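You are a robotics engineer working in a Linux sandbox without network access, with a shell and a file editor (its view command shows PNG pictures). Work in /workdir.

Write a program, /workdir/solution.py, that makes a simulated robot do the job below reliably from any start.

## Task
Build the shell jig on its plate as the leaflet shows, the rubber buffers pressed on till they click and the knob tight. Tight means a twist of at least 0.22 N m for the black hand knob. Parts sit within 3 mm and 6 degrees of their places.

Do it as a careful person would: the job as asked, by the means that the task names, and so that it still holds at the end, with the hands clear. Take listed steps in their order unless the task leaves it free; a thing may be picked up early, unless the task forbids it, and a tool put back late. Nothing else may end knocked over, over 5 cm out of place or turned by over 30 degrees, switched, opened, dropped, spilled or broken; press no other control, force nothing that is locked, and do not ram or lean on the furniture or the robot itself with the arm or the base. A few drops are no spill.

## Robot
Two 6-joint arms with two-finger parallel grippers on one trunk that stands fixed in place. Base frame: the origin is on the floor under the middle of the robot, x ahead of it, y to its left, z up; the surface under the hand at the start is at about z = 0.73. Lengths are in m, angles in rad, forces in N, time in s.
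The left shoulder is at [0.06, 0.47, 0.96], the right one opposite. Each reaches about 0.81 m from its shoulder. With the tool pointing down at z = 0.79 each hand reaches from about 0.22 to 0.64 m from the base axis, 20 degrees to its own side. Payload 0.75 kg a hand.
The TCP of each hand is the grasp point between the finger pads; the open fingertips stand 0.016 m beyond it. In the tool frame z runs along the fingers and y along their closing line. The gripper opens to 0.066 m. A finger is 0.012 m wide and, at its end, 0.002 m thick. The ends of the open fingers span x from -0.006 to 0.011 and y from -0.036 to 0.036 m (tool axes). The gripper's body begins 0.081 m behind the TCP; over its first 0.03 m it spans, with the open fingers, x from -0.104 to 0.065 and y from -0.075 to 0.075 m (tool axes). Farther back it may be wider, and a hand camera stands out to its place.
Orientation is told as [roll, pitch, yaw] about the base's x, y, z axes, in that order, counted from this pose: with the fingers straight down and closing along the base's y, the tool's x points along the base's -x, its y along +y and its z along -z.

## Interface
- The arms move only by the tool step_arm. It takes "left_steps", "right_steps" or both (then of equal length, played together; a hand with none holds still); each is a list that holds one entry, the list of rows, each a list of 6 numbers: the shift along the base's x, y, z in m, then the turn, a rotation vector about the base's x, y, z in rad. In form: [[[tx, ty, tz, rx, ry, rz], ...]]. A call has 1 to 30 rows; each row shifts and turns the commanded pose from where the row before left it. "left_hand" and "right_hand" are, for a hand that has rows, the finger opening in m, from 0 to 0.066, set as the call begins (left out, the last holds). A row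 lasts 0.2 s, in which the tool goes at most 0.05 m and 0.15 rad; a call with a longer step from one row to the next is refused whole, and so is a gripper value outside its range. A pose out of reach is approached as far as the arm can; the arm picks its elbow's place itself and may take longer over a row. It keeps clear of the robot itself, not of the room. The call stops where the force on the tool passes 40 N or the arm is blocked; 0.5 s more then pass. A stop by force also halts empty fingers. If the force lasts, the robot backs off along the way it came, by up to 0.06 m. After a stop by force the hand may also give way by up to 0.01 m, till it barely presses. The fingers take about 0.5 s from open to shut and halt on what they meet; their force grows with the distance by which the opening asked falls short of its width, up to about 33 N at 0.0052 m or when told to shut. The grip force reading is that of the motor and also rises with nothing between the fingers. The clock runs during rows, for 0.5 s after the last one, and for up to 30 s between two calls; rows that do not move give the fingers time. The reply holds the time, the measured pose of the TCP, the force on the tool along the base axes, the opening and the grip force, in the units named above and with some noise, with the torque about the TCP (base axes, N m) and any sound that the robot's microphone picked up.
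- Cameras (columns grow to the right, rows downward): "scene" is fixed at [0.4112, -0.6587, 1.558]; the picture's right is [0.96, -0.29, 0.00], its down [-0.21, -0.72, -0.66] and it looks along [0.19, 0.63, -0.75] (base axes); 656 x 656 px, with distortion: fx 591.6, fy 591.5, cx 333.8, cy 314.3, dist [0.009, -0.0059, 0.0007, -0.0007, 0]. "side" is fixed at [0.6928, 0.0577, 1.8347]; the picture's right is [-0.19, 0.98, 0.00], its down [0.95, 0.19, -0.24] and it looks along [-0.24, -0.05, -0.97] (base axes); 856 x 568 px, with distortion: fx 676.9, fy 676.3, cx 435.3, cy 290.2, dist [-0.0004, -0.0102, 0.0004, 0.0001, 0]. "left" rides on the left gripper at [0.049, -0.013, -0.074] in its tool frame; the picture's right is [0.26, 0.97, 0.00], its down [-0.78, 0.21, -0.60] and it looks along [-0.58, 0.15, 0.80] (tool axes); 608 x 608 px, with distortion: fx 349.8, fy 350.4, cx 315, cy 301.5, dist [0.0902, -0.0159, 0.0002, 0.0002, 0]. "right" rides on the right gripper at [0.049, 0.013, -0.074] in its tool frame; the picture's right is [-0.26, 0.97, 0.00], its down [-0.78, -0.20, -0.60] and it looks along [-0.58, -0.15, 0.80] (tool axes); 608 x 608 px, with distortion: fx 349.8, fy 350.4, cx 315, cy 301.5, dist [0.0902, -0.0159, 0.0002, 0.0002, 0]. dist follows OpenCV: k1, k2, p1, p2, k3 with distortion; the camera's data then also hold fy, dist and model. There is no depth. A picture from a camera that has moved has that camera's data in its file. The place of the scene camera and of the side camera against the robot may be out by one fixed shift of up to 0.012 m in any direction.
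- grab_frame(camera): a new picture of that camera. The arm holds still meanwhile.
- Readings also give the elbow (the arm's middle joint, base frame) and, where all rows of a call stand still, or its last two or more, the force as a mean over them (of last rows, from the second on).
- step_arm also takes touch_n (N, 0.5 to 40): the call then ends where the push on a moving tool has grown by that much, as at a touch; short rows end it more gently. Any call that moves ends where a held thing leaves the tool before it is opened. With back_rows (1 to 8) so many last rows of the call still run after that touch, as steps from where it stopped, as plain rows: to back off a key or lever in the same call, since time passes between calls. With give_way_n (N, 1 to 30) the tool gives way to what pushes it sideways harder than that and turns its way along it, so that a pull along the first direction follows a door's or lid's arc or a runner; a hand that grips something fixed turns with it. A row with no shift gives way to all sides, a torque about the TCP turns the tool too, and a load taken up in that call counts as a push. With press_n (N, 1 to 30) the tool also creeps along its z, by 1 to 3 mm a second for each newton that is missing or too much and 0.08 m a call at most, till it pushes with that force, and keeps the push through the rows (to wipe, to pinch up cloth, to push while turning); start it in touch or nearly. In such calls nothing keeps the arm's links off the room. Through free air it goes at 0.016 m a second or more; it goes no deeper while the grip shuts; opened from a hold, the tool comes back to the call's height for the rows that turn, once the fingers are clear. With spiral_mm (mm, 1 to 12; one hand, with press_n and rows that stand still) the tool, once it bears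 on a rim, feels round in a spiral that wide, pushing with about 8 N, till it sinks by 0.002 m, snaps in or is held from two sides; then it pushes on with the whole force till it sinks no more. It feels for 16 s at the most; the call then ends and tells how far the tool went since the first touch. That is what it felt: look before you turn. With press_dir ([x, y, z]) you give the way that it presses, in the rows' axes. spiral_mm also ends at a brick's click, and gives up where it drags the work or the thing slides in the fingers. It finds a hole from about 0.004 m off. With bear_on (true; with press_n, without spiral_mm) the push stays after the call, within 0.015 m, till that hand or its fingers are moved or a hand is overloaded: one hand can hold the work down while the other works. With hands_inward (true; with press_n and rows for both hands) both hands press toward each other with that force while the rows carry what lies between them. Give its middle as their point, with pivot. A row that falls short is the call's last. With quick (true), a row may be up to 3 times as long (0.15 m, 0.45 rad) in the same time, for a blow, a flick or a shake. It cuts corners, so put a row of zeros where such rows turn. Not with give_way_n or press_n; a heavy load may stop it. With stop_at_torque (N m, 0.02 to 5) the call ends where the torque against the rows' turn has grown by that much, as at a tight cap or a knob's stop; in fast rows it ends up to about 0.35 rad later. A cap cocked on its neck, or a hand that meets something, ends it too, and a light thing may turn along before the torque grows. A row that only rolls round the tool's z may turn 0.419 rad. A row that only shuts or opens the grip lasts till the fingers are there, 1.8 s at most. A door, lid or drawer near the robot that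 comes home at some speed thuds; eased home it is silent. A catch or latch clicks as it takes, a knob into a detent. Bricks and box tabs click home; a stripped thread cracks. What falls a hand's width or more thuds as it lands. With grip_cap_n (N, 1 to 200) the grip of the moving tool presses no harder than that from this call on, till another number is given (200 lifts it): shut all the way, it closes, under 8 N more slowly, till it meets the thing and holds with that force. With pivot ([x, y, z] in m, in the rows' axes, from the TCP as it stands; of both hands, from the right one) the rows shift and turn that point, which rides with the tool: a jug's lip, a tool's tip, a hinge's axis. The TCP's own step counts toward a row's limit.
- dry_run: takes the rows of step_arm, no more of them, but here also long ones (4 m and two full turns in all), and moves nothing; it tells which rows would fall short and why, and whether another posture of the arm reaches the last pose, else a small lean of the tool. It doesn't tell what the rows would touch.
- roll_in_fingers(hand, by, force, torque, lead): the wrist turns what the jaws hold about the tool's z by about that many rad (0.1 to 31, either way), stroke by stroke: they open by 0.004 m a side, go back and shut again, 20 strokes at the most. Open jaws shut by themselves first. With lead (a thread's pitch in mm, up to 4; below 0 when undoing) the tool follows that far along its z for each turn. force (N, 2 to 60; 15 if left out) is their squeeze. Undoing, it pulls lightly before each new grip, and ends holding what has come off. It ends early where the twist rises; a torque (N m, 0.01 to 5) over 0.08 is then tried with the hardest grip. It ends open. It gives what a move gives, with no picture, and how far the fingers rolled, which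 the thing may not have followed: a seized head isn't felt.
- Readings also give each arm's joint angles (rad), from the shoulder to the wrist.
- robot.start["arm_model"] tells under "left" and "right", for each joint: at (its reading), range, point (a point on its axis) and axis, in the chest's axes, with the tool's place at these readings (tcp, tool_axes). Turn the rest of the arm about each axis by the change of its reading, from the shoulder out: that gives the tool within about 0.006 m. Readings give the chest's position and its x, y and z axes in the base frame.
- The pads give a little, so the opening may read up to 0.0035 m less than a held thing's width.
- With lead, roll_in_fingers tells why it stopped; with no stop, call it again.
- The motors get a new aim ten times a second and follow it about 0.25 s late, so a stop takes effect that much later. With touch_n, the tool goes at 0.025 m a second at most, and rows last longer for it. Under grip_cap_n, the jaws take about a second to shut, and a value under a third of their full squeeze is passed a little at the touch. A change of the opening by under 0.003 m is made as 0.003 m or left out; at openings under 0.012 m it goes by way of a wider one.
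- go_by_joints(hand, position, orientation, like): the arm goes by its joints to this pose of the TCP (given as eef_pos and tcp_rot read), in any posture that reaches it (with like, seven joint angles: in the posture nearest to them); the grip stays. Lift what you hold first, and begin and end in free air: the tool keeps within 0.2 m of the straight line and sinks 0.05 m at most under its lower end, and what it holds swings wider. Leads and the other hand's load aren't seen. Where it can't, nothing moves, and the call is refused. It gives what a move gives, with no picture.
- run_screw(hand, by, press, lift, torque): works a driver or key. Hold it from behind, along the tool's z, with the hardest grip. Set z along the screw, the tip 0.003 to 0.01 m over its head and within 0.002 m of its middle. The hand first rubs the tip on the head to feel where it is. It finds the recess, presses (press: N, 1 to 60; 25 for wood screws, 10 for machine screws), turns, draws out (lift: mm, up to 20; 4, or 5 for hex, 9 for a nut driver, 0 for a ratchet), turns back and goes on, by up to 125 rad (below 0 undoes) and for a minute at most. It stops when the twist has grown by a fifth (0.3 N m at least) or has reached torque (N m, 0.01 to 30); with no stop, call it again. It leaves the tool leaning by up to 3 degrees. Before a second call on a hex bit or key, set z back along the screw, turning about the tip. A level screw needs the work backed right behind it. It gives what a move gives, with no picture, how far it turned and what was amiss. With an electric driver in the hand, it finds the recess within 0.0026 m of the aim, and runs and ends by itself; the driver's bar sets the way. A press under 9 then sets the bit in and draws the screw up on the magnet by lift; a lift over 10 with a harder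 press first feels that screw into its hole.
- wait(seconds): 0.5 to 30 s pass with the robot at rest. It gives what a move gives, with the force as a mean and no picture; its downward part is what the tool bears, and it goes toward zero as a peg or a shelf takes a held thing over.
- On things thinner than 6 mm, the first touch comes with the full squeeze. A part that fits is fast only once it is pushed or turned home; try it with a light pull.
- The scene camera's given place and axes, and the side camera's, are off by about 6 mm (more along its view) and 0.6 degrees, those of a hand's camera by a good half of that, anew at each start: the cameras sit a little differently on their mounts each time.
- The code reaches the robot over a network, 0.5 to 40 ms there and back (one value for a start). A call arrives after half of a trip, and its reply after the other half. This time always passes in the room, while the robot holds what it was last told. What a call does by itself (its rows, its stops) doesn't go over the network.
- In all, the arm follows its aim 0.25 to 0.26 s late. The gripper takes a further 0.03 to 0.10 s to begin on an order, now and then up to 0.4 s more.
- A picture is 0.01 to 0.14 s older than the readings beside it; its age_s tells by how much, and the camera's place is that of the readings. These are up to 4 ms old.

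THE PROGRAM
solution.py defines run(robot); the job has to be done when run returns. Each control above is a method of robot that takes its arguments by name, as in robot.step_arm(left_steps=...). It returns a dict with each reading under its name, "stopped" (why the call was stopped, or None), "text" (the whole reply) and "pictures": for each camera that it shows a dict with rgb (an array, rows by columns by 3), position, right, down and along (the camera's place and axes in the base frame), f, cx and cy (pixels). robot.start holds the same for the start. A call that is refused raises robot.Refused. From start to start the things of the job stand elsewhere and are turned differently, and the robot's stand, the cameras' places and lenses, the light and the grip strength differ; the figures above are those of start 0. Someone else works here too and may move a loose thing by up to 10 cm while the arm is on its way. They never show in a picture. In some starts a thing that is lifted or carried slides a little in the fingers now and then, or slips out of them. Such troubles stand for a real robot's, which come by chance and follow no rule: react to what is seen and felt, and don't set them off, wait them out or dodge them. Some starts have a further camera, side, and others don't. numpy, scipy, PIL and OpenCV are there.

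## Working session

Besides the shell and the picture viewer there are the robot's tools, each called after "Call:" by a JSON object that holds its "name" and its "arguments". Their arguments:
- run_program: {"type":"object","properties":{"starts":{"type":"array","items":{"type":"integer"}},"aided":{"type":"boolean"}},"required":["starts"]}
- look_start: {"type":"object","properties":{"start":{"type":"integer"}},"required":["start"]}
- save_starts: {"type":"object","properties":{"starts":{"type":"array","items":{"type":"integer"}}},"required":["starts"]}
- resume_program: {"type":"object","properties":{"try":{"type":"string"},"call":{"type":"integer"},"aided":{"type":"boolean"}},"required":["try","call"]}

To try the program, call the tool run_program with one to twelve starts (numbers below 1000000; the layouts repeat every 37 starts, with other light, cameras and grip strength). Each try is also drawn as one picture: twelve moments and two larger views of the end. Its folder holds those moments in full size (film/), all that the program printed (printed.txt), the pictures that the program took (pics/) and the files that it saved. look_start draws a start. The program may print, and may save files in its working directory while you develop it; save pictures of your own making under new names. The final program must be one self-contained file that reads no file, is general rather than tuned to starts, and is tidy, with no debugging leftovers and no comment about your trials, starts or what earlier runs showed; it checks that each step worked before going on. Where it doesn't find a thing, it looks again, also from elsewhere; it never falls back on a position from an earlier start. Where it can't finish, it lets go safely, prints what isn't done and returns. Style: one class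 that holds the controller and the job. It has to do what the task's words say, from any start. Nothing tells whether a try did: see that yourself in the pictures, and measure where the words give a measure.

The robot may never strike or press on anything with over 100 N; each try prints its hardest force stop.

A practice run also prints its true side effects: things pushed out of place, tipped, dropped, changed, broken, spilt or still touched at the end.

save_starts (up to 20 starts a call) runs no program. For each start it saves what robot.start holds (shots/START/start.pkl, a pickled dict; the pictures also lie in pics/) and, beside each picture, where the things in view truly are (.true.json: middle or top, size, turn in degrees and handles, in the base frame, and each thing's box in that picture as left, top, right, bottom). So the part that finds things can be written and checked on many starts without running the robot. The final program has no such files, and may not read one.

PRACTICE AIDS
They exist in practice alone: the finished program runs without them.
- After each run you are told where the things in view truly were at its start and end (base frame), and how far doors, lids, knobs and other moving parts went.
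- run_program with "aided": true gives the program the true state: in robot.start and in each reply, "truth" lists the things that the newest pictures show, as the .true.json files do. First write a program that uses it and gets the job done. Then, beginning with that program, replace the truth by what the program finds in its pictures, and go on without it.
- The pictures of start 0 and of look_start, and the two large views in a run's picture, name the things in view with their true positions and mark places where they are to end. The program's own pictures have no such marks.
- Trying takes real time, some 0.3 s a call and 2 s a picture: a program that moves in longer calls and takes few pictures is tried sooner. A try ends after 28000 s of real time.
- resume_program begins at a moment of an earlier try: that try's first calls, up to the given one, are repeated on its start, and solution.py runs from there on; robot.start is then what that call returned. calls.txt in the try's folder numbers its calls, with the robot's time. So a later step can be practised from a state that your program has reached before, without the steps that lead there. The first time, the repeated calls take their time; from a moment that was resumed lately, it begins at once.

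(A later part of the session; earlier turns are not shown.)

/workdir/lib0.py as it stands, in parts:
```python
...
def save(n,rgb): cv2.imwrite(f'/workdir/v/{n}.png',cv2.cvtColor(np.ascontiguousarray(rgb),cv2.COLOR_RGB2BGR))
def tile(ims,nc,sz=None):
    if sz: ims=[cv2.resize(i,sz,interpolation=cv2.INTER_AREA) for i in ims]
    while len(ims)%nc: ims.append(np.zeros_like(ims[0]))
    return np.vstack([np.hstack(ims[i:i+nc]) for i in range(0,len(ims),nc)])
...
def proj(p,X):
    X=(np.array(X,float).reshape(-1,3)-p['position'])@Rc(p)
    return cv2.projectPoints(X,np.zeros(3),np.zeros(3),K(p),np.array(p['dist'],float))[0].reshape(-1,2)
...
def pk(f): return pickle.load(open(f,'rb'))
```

View /workdir/v/a.png

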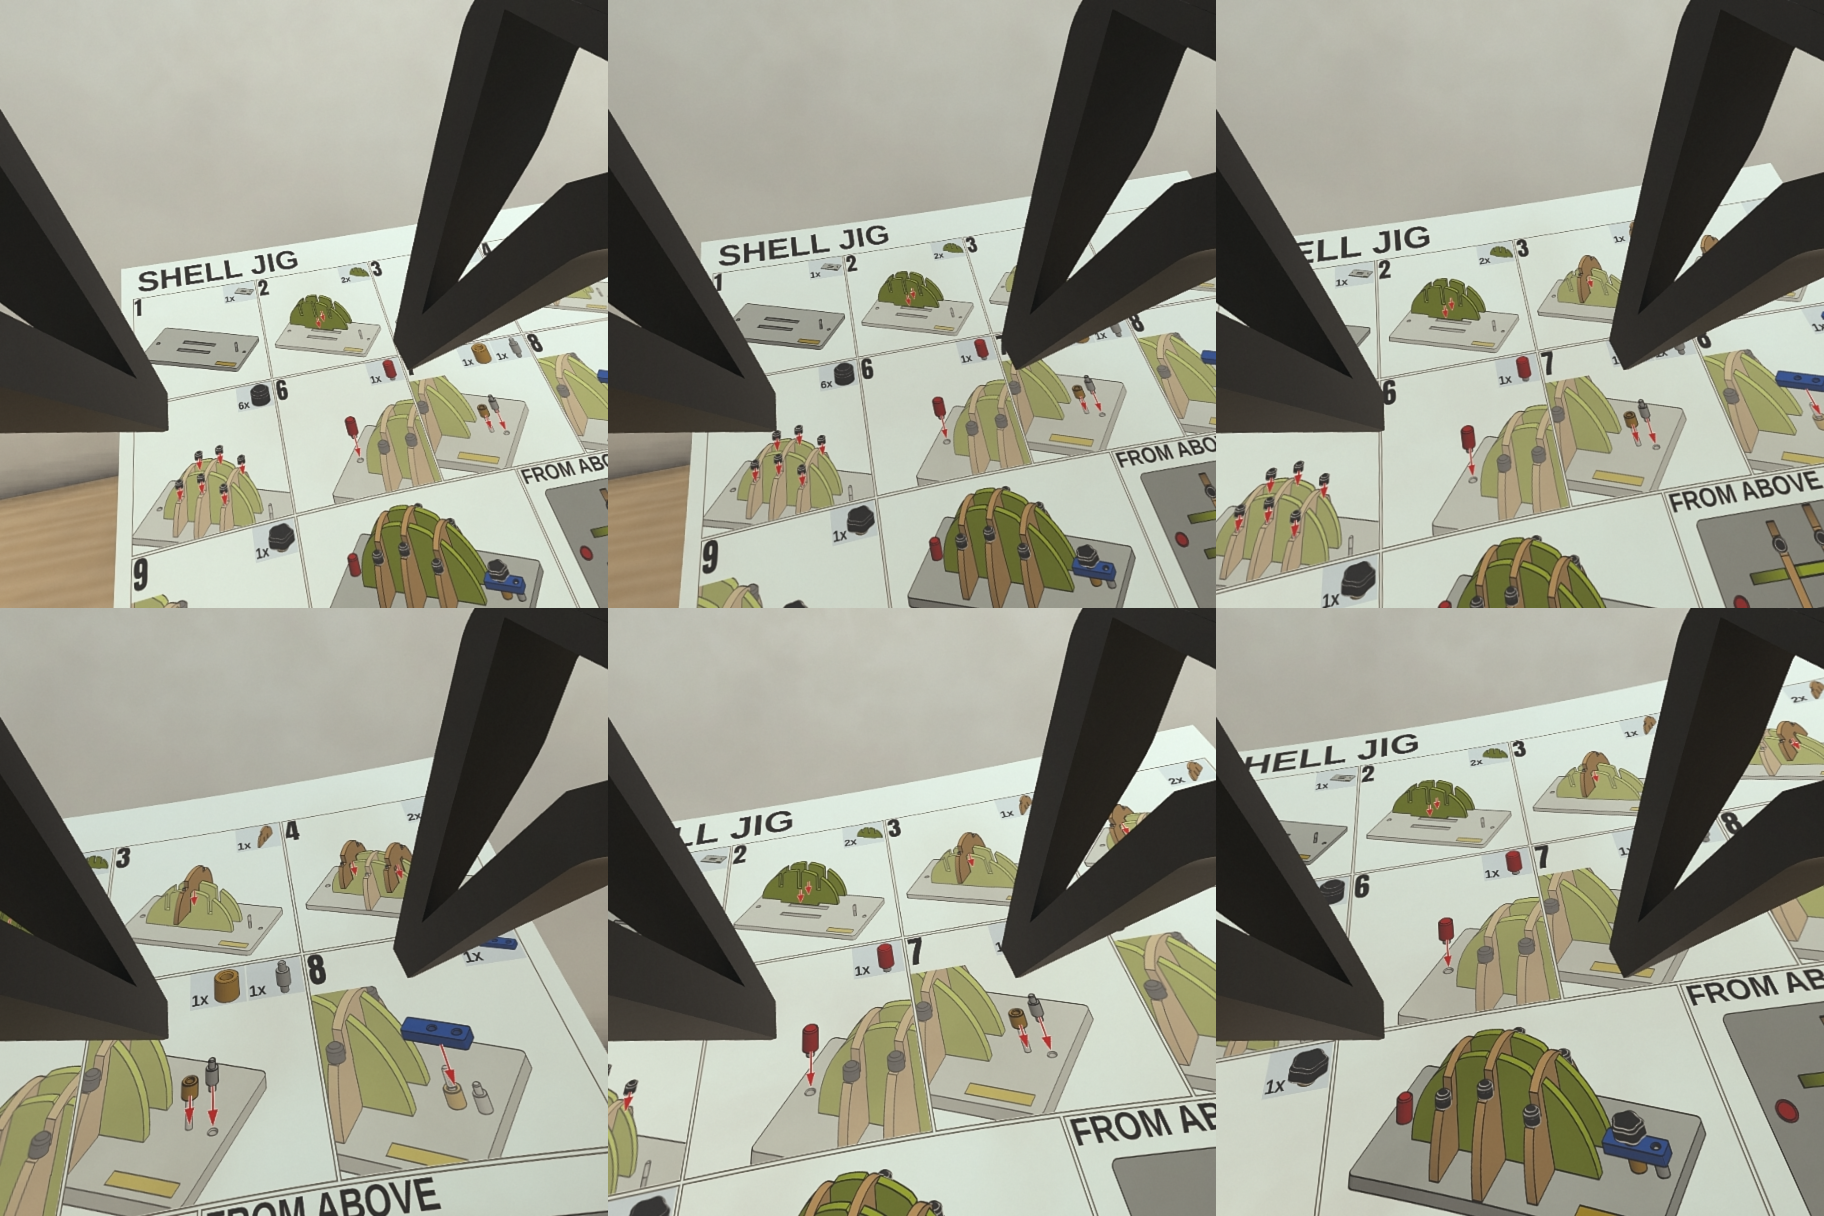

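```bash
cd /workdir
cat > base.py <<'E'
import numpy as np, pickle, time
from scipy.spatial.transform import Rotation as Rot
R0=np.diag([-1.,1,-1])
def rpy2R(r): return Rot.from_euler('xyz',r).as_matrix()@R0
def rv(w): return Rot.from_rotvec(w).as_matrix()
def toolR(yaw,tilt,roll=0): return rv([0,0,yaw])@rv([0,-tilt,0])@R0@rv([0,0,roll])
SH={'left':np.array([0.06,0.47,0.96]),'right':np.array([0.06,-0.47,0.96])}
def radial(h,p): return np.arctan2(p[1]-SH[h][1],p[0]-SH[h][0])
def wdist(h,p,R): return np.linalg.norm(np.array(p)-0.1997*R[:,2]-SH[h])
def mintilt(h,p,lim=0.585,lo=0):
    for t in np.arange(lo,1.5,0.02):
        if wdist(h,p,toolR(radial(h,p),t))<lim: return t
class B:
    def __init__(s,robot):
        s.r=robot; s.last=robot.start; s.n=0; s.log=[]
        s.c={h:(s.pos(h),s.R(h)) for h in SH}
    def pos(s,h): return np.array(s.last[h+'_eef_pos'])
    def R(s,h): return rpy2R(s.last[h+'_tcp_rot'])
    def step(s,h,rows,grip=None,**k):
        a={h+'_steps':[[[float(x) for x in r] for r in rows]]}
        if grip is not None: a[h+'_hand']=grip
        s.last=s.r.step_arm(**a,**k)
        p,R=s.c[h]
        for r in rows: p=p+r[:3]; R=rv(r[3:])@R
        s.c[h]=(p,R)
        if s.last['stopped'] or 'commanded' in s.last['text']:
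            print('STOP',s.last['stopped'],[l for l in s.last['text'].split('\n') if 'comm' in l]); s.c[h]=(s.pos(h),s.R(h))
        s.log.append((h,s.c[h],{k:v for k,v in s.last.items() if k not in('pictures','text')}))
        return s.last
    def rel(s,h,d,w=(0,0,0),v=0.04,grip=None,still=0,**k):
        d=np.array(d,float);w=np.array(w,float)
        n=int(max(1,np.ceil(np.linalg.norm(d)/v),np.ceil(np.linalg.norm(w)/0.13)))
        rows=[np.r_[d/n,w/n]]*n+[np.zeros(6)]*still
        while rows:
            r=s.step(h,rows[:30],grip,**k); rows=rows[30:]
        return r
    def go(s,h,p,R=None,**k):
        pc,Rc=s.c[h]
        if R is None: R=Rc
        assert wdist(h,p,R)<0.603,(h,p,wdist(h,p,R))
        return s.rel(h,np.array(p)-pc,Rot.from_matrix(R@Rc.T).as_rotvec(),**k)
    def show(s,h,t=''):
        l=s.last
        print(t,'t',l['time_s'],l[h+'_eef_pos'],'err',((s.pos(h)-s.c[h][0])*1000).round(1),np.degrees(Rot.from_matrix(s.R(h)@s.c[h][1].T).as_rotvec()).round(1),'F',l[h+'_contact_force'],'M',l[h+'_moment'],l[h+'_finger_gap'],l[h+'_gripper_force'],l['stopped'] or '')
    def snap(s,c,name=None):
        r=s.r.grab_frame(camera=c)
        d=dict(r['pictures'][c]); d['read']={k:v for k,v in s.last.items() if k not in('pictures',)}; d['truth']=r.get('truth'); d['cam']=c; d['cmd']=s.c.get(c)
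        if name is None: name='p%03d'%s.n; s.n+=1
        pickle.dump(d,open(name+'.pkl','wb'))
        return d
E
cat base.py > solution.py; cat >> solution.py <<'E'
def run(robot):
    b=B(robot)
    def v(h,p,yaw=None,tilt=None,roll=0):
        if yaw is None: yaw=radial(h,p)
        if tilt is None: tilt=mintilt(h,p)
        b.go(h,p,toolR(yaw,tilt,roll),still=2); b.show(h,'%d'%b.n); b.snap(h)
    b.go('left',[0.3,0.45,1.05],toolR(0,0))
    b.snap('scene','scene'); b.snap('side','side')
    h='right'
    v(h,[0.40,-0.12,1.02],tilt=0)
    v(h,[0.45,-0.15,0.95],tilt=-0.1)
    v(h,[0.45,-0.12,0.85],tilt=0)
    v(h,[0.49,-0.15,0.81],tilt=0)
    v(h,[0.49,-0.15,0.79],tilt=0.6)
    v(h,[0.47,-0.05,0.80],tilt=0.4)
    v(h,[0.49,0.05,0.81],yaw=1.3,tilt=0.7)
    v(h,[0.49,0.10,0.81],yaw=1.3,tilt=0.9)
    v(h,[0.45,0.10,0.83],yaw=1.2,tilt=0.9)
    v(h,[0.42,-0.1,0.88],tilt=0.3)
    v(h,[0.35,-0.14,0.81],tilt=0.4)
    v(h,[0.34,-0.21,0.81],tilt=0.4)
    v(h,[0.35,-0.02,0.80],tilt=0.2)
    v(h,[0.35,-0.02,0.79],tilt=0.6)
    v(h,[0.42,-0.3,0.85],tilt=0.3)
    v(h,[0.43,-0.31,0.79],tilt=0.3)
    v(h,[0.55,-0.23,0.79],tilt=0.6)
    v(h,[0.60,-0.27,0.80],tilt=0.4)
    v(h,[0.50,-0.36,0.85],tilt=0.4)
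    v(h,[0.50,-0.40,0.775],yaw=0.8,tilt=0.6)
    v(h,[0.40,-0.40,0.78],yaw=1.2,tilt=0.3)
    v(h,[0.40,-0.40,0.78],yaw=0,tilt=0.3)
    v(h,[0.30,-0.40,1.0],tilt=0)
    h='left'
    v(h,[0.42,0.35,0.98],tilt=0)
    v(h,[0.50,0.35,0.96],tilt=0)
    v(h,[0.50,0.52,0.96],yaw=-1.2,tilt=0.2)
    v(h,[0.51,0.53,0.84],yaw=-1.5,tilt=0.5)
    v(h,[0.51,0.58,0.84],yaw=-1.5,tilt=0.5)
    v(h,[0.45,0.58,0.98],yaw=-0.5,tilt=0.1)
    v(h,[0.33,0.35,0.98],yaw=0,tilt=0.1)
    v(h,[0.33,0.33,0.82],yaw=0,tilt=0.4)
    v(h,[0.35,0.2,0.98],tilt=0.0)
    v(h,[0.45,0.12,0.95],tilt=0.0)
    v(h,[0.47,0.12,0.82],tilt=0.0)
    v(h,[0.49,0.05,0.80],tilt=0.2)
    pickle.dump(b.log,open('log.pkl','wb'))
E
```

```text
(no output)
```

Call:
{"name": "run_program", "arguments": {"starts": [0], "aided": true}}

```text
start 0: the program ran to its end; ended at 68 s after 73 calls; force stops 0; side effects: none; picture: runs/006_start0/film.png
truly, at the start (base frame, m): long rib middle [0.51, 0.418, 0.812], turned 0.0 degrees; long rib middle [0.51, 0.375, 0.812], turned 0.0 degrees; low cross rib middle [0.51, 0.332, 0.8], turned 0.0 degrees; tall cross rib middle [0.51, 0.289, 0.809], turned 0.0 degrees; low cross rib middle [0.51, 0.246, 0.8], turned 0.0 degrees; stop post middle [0.359, -0.191, 0.762], turned -9.0 degrees; heel pin middle [0.369, -0.122, 0.761], turned -128.0 degrees; brass sleeve middle [0.445, -0.306, 0.751], turned 33.0 degrees; clamp strap middle [0.369, -0.005, 0.748], turned 98.0 degrees; rubber buffer middle [0.521, -0.393, 0.74], turned 179.0 degrees; rubber buffer middle [0.356, -0.341, 0.75], turned -5.0 degrees; rubber buffer middle [0.401, -0.386, 0.74], turned 180.0 degrees; rubber buffer middle [0.554, -0.294, 0.75], turned 164.0 degrees; rubber buffer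 middle [0.4, -0.274, 0.75], turned 18.0 degrees; rubber buffer middle [0.596, -0.304, 0.752], turned -67.0 degrees; black hand knob middle [0.571, -0.218, 0.754], turned 136.0 degrees
truly, at the end (base frame, m): long rib middle [0.51, 0.418, 0.812], turned 0.0 degrees; long rib middle [0.51, 0.375, 0.812], turned 0.0 degrees; low cross rib middle [0.51, 0.332, 0.8], turned 0.0 degrees; tall cross rib middle [0.51, 0.289, 0.809], turned 0.0 degrees; low cross rib middle [0.51, 0.246, 0.8], turned 0.0 degrees; stop post middle [0.359, -0.191, 0.762], turned -9.0 degrees; heel pin middle [0.369, -0.122, 0.761], turned -128.0 degrees; brass sleeve middle [0.445, -0.306, 0.751], turned 33.0 degrees; clamp strap middle [0.369, -0.005, 0.748], turned 98.0 degrees; rubber buffer middle [0.521, -0.393, 0.74], turned 179.0 degrees; rubber buffer middle [0.356, -0.341, 0.75], turned -5.0 degrees; rubber buffer middle [0.401, -0.386, 0.74], turned 180.0 degrees; rubber buffer middle [0.554, -0.294, 0.75], turned 164.0 degrees; rubber buffer middle [0.4, -0.274, 0.75], turned 18.0 degrees; rubber buffer middle [0.596, -0.304, 0.752], turned -67.0 degrees; black hand knob middle [0.571, -0.218, 0.754], turned 136.0 degrees
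3] err [-2.5 -1.6 -1.7] [0.6 1.6 0.1] F [8.9, 0.2, -7.7] M [-0.05, -0.2, -0.15] 0.066 0.0 
21 t 42.5 [0.3967, -0.4018, 0.7788] err [-3.3 -1.8 -1.2] [ 0.5  0.7 -0. ] F [4.4, -0.2, -5.7] M [0.12, -0.14, -0.06] 0.066 0.2 
22 t 44.9 [0.2982, -0.4014, 0.9987] err [-1.8 -1.4 -1.3] [ 0.6  1.2 -0.4] F [0.4, -0.9, -6.2] M [-0.01, -0.31, 0.0] 0.066 0.1 
23 t 46.9 [0.4152, 0.3504, 0.9827] err [-4.8  0.4  2.7] [-0.7  0.9  0.4] F [-8.9, 3.1, -1.4] M [0.06, 0.26, 0.01] 0.066 0.1 
24 t 48.5 [0.4976, 0.3483, 0.9602] err [-2.4 -1.7  0.2] [-0.8  0.5 -0.2] F [-12.0, 3.6, -2.7] M [-0.07, -0.22, 0.0] 0.066 0.0 
25 t 51.1 [0.4965, 0.5187, 0.9626] err [-3.5 -1.3  2.6] [-0.7  1.6 -0.1] F [-11.8, -3.4, -2.6] M [0.2, -0.25, 0.04] 0.066 0.0 
STOP stopped in row 6 (left hand): the arm was blocked; the commanded pose is now the measured one ['stopped in row 6 (left hand): the arm was blocked; the commanded pose is now the measured one']
26 t 52.7 [0.506, 0.5163, 0.8572] err [0. 0. 0.] [0. 0. 0.] F [11.7, 3.5, -4.4] M [-0.02, -0.2, 0.1] 0.066 0.1 stopped in row 6 (left hand): the arm was blocked; the commanded pose is now the measured one
STOP stopped in row 3 (left hand): the arm was blocked (forearm on something outside); the commanded pose is now the measured one ['stopped in row 3 (left hand): the arm was blocked (forearm on something outside); the commanded pose is now the measured one']
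27 t 53.9 [0.5126, 0.5125, 0.8563] err [0. 0. 0.] [0. 0. 0.] F [-0.5, 0.5, -1.3] M [0.06, -0.2, 0.15] 0.066 0.0 stopped in row 3 (left hand): the arm was blocked (forearm on something outside); the commanded pose is now the measured one
28 t 56.6 [0.4529, 0.5573, 0.9686] err [  2.9 -22.7 -11.4] [-0.8  2.6 -5. ] F [3.5, -5.9, -11.5] M [0.32, 0.01, -0.31] 0.066 0.1 
29 t 59.0 [0.3324, 0.3512, 0.9839] err [2.4 1.2 3.9] [ 1.4  1.3 -0.5] F [9.8, -3.9, -0.2] M [-0.22, -0.19, -0.03] 0.066 0.1 
30 t 61.0 [0.3324, 0.3322, 0.8279] err [2.4 2.2 7.9] [ 1.1  0.5 -0.1] F [1.4, -1.6, 4.3] M [0.2, 0.12, 0.18] 0.066 0.1 
31 t 63.4 [0.3517, 0.205, 0.9816] err [1.7 5.  1.6] [ 1.9  0.1 -0.5] F [-7.6, 6.5, -4.1] M [-0.11, -0.28, -0.02] 0.066 0.0 
32 t 65.2 [0.4499, 0.1209, 0.9477] err [-0.1  0.9 -2.3] [ 1.7  0.5 -0.9] F [-12.7, 12.3, -2.8] M [-0.27, -0.15, -0.01] 0.066 0.1 
33 t 67.0 [0.4684, 0.12, 0.824] err [-1.6  0.   4. ] [ 1.5  0.3 -0.9] F [-0.3, -0.6, 4.6] M [0.12, 0.28, 0.06] 0.066 0.1 
34 t 68.4 [0.4848, 0.0551, 0.7989] err [-5.2  5.1 -1.1] [ 2.3  0.9 -0.8] F [-12.7, 12.0, 2.5] M [0.12, 0.27, 0.03] 0.066 0.1
```

```bash
cd /workdir; python3 -c "
from lib0 import *
ims=[]
for i in range(35):
    im=pk(f'runs/006_start0/p{i:03d}.pkl')['rgb'][::-1,::-1].copy()
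    cv2.putText(im,str(i),(250,40),0,1.3,(255,0,0),3); ims.append(im)
save('a',tile(ims[:12],4,(480,480)))
save('b',tile(ims[12:24],4,(480,480)))
save('c',tile(ims[24:],4,(480,480)))
"
```

```text
(no output)
```

View /workdir/v/a.png

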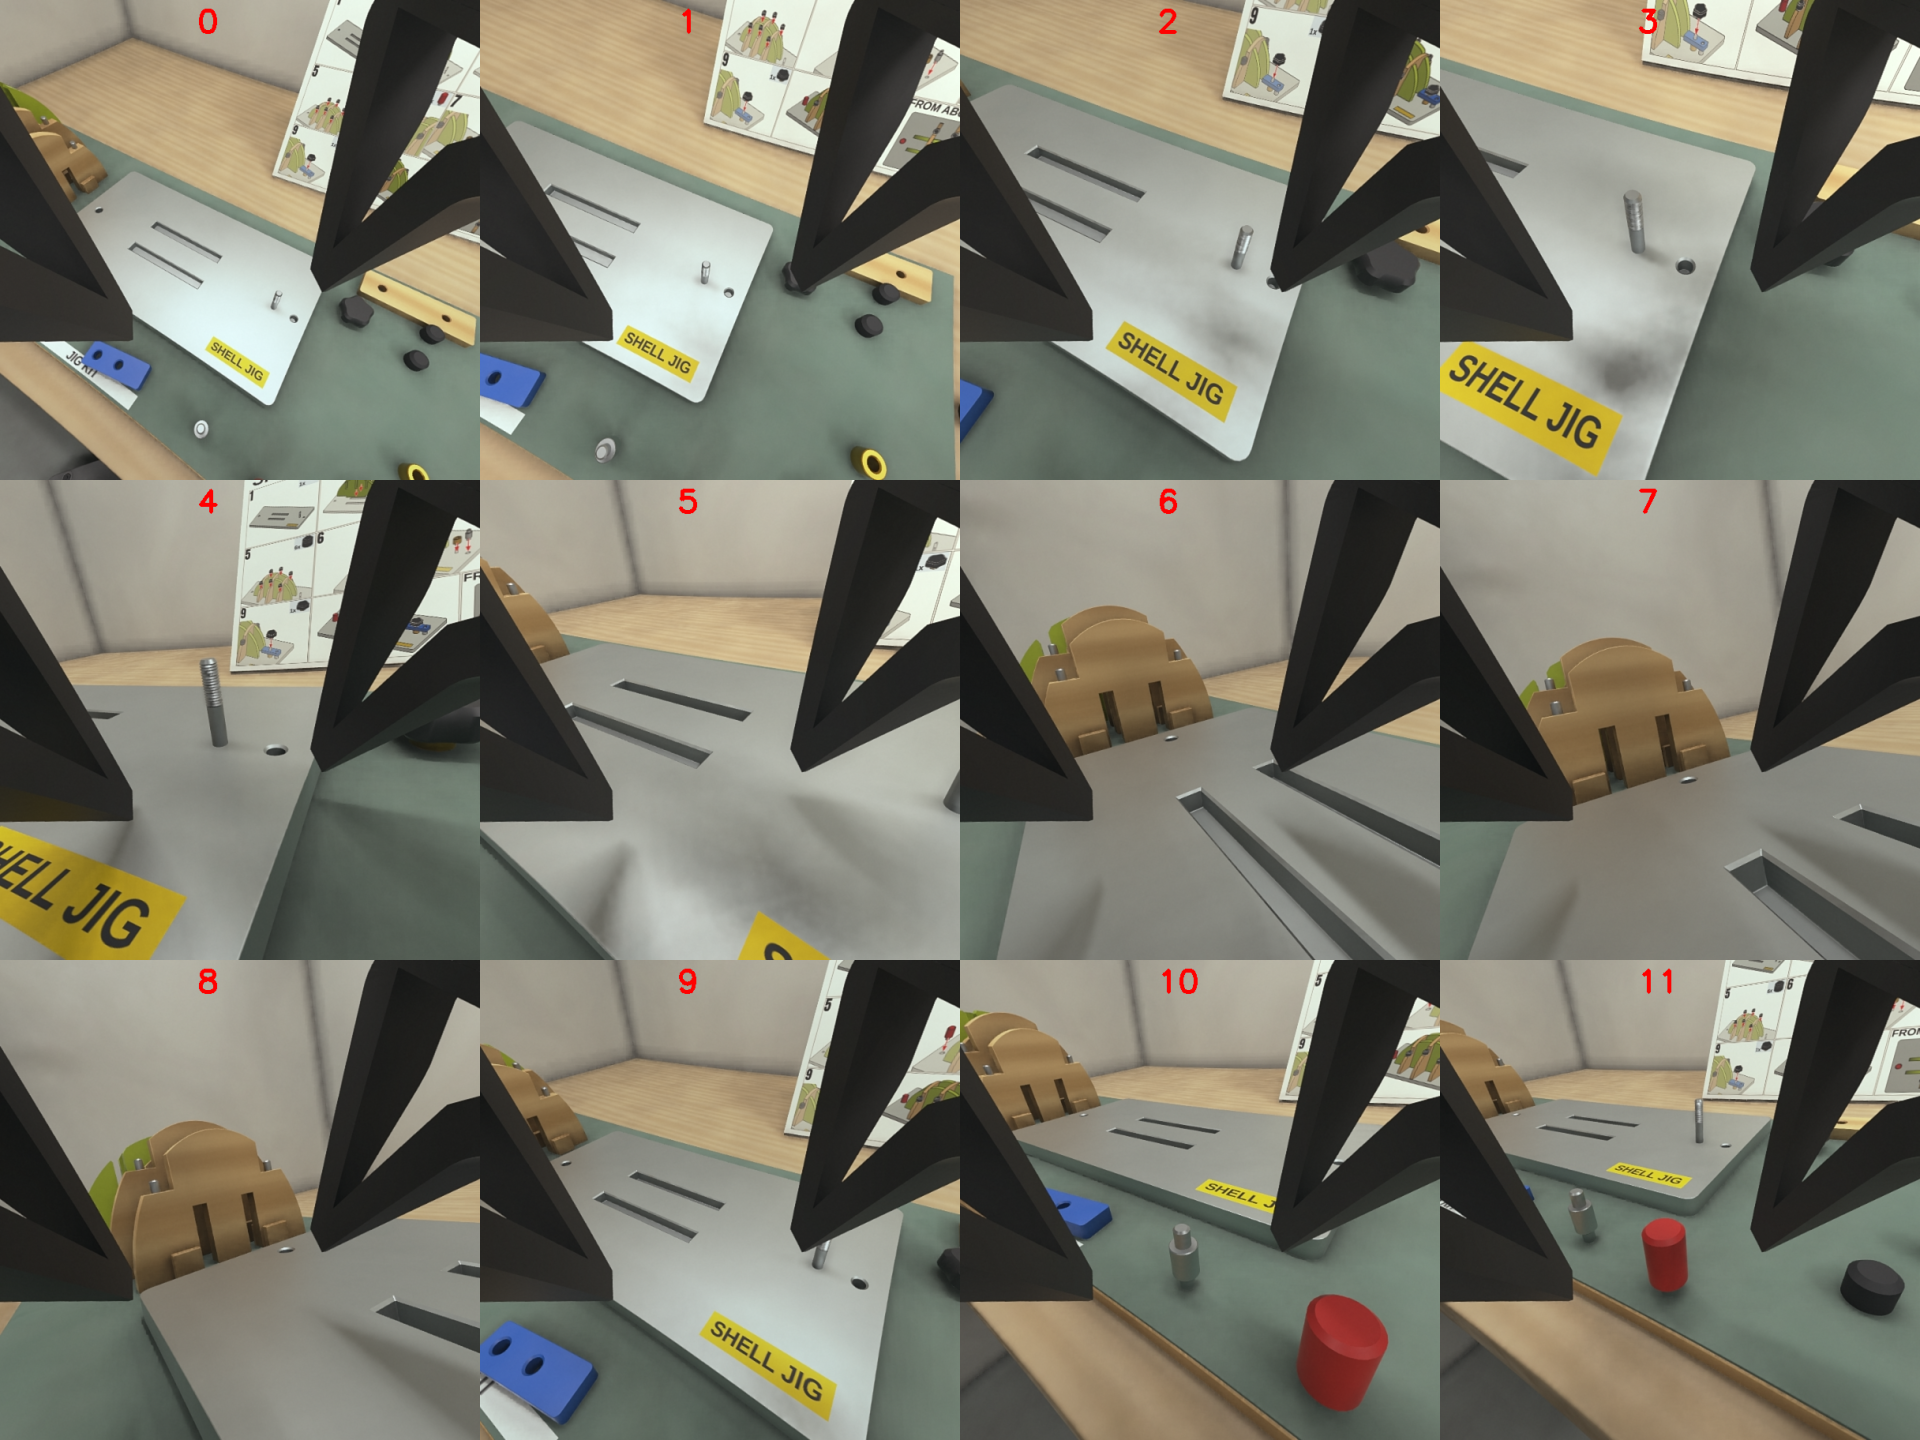

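View /workdir/v/b.png

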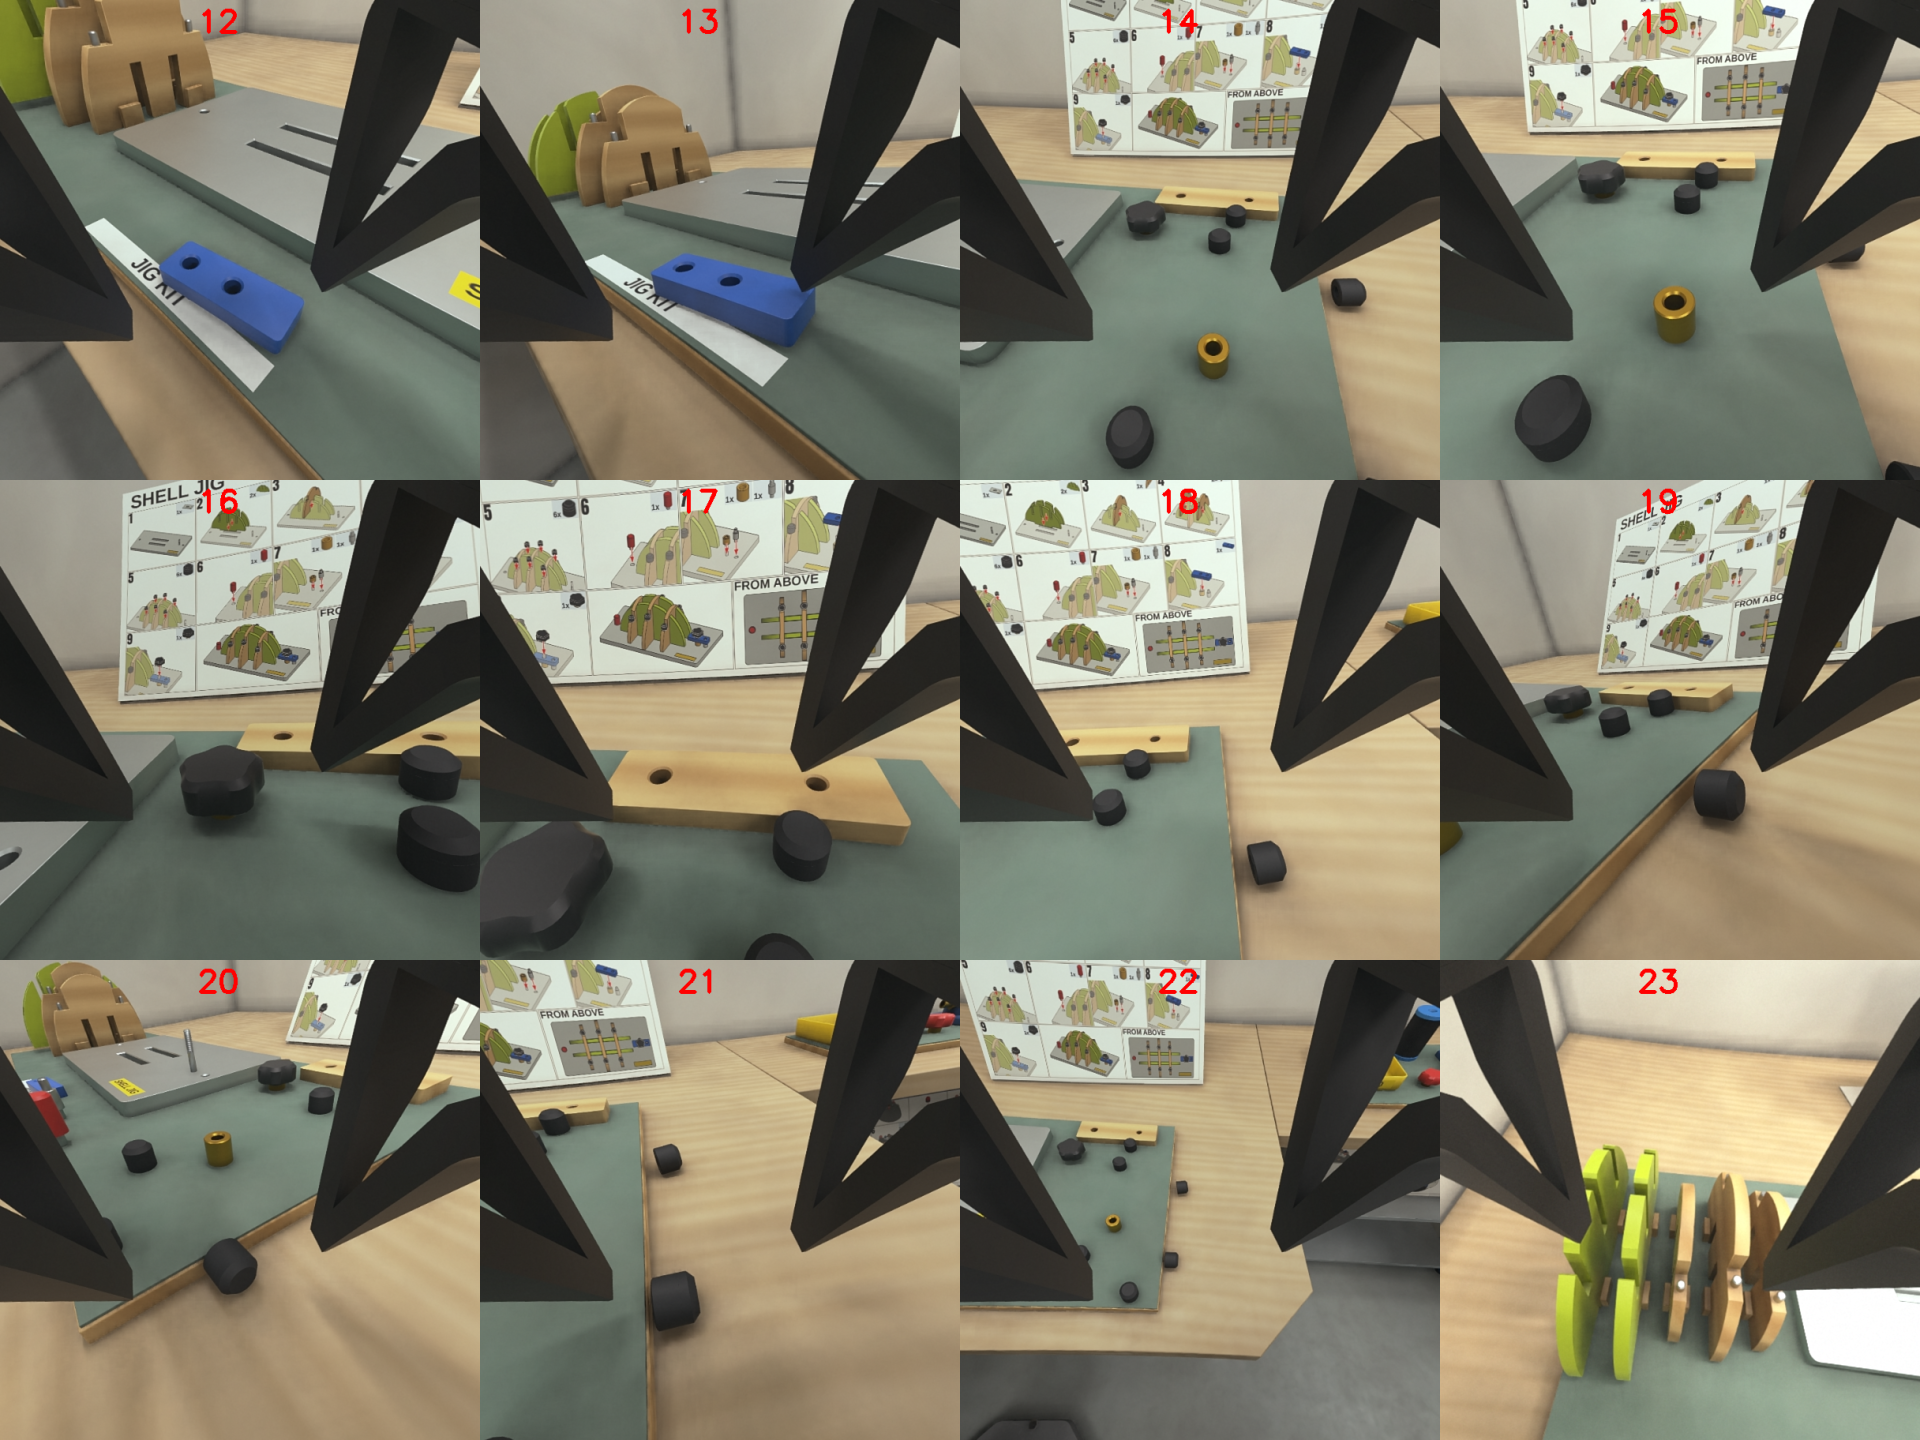

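View /workdir/v/c.png

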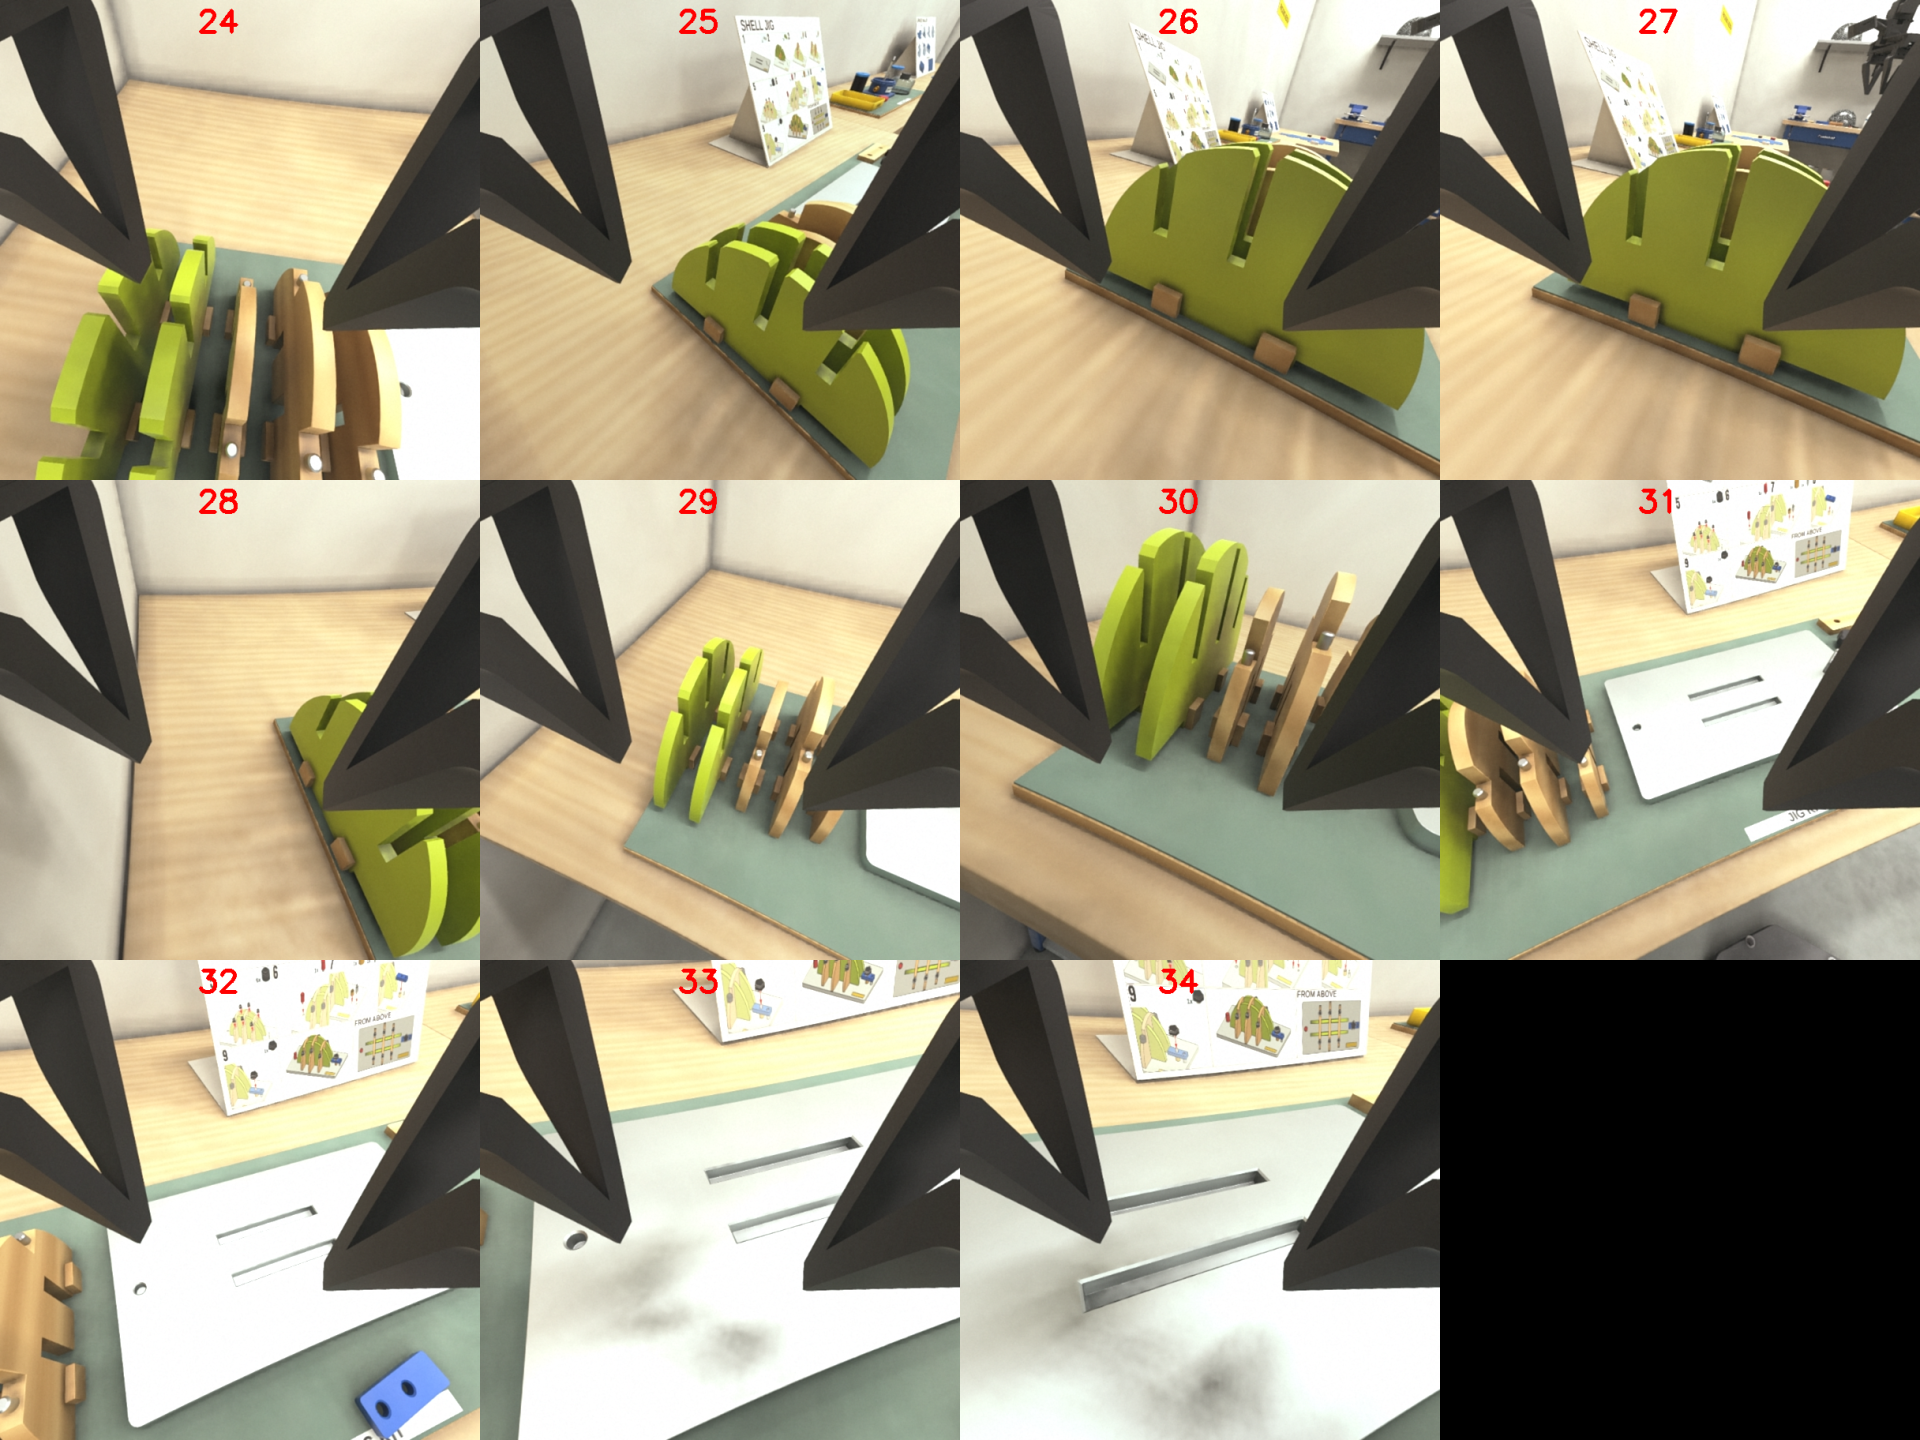

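```bash
cd /workdir; cat >> lib0.py <<'E'
def ortho(p,z,x0,x1,y0,y1,res):
    xs=np.arange(x1,x0,-res); ys=np.arange(y1,y0,-res)
    Y,X=np.meshgrid(ys,xs); P=np.stack([X,Y,np.full_like(X,z)],-1).reshape(-1,3)
    uv=proj(p,P).reshape(len(xs),len(ys),2).astype(np.float32)
    return cv2.remap(p['rgb'],uv[...,0],uv[...,1],cv2.INTER_CUBIC)
E
python3 -c "
from lib0 import *
p=pk('runs/006_start0/side.pkl')
im=ortho(p,0.754,0.30,0.70,-0.42,0.48,0.0005)
for y in np.arange(-0.4,0.48,0.05):
    u=int((0.48-y)/0.0005); cv2.line(im,(u,0),(u,15),(255,0,0),1); cv2.putText(im,'%.2f'%y,(u-15,28),0,0.4,(255,0,0),1)
for x in np.arange(0.35,0.7,0.05):
    u=int((0.70-x)/0.0005); cv2.line(im,(0,u),(15,u),(255,0,0),1); cv2.putText(im,'%.2f'%x,(18,u),0,0.4,(255,0,0),1)
save('a',im)
"
```

```text
(no output)
```

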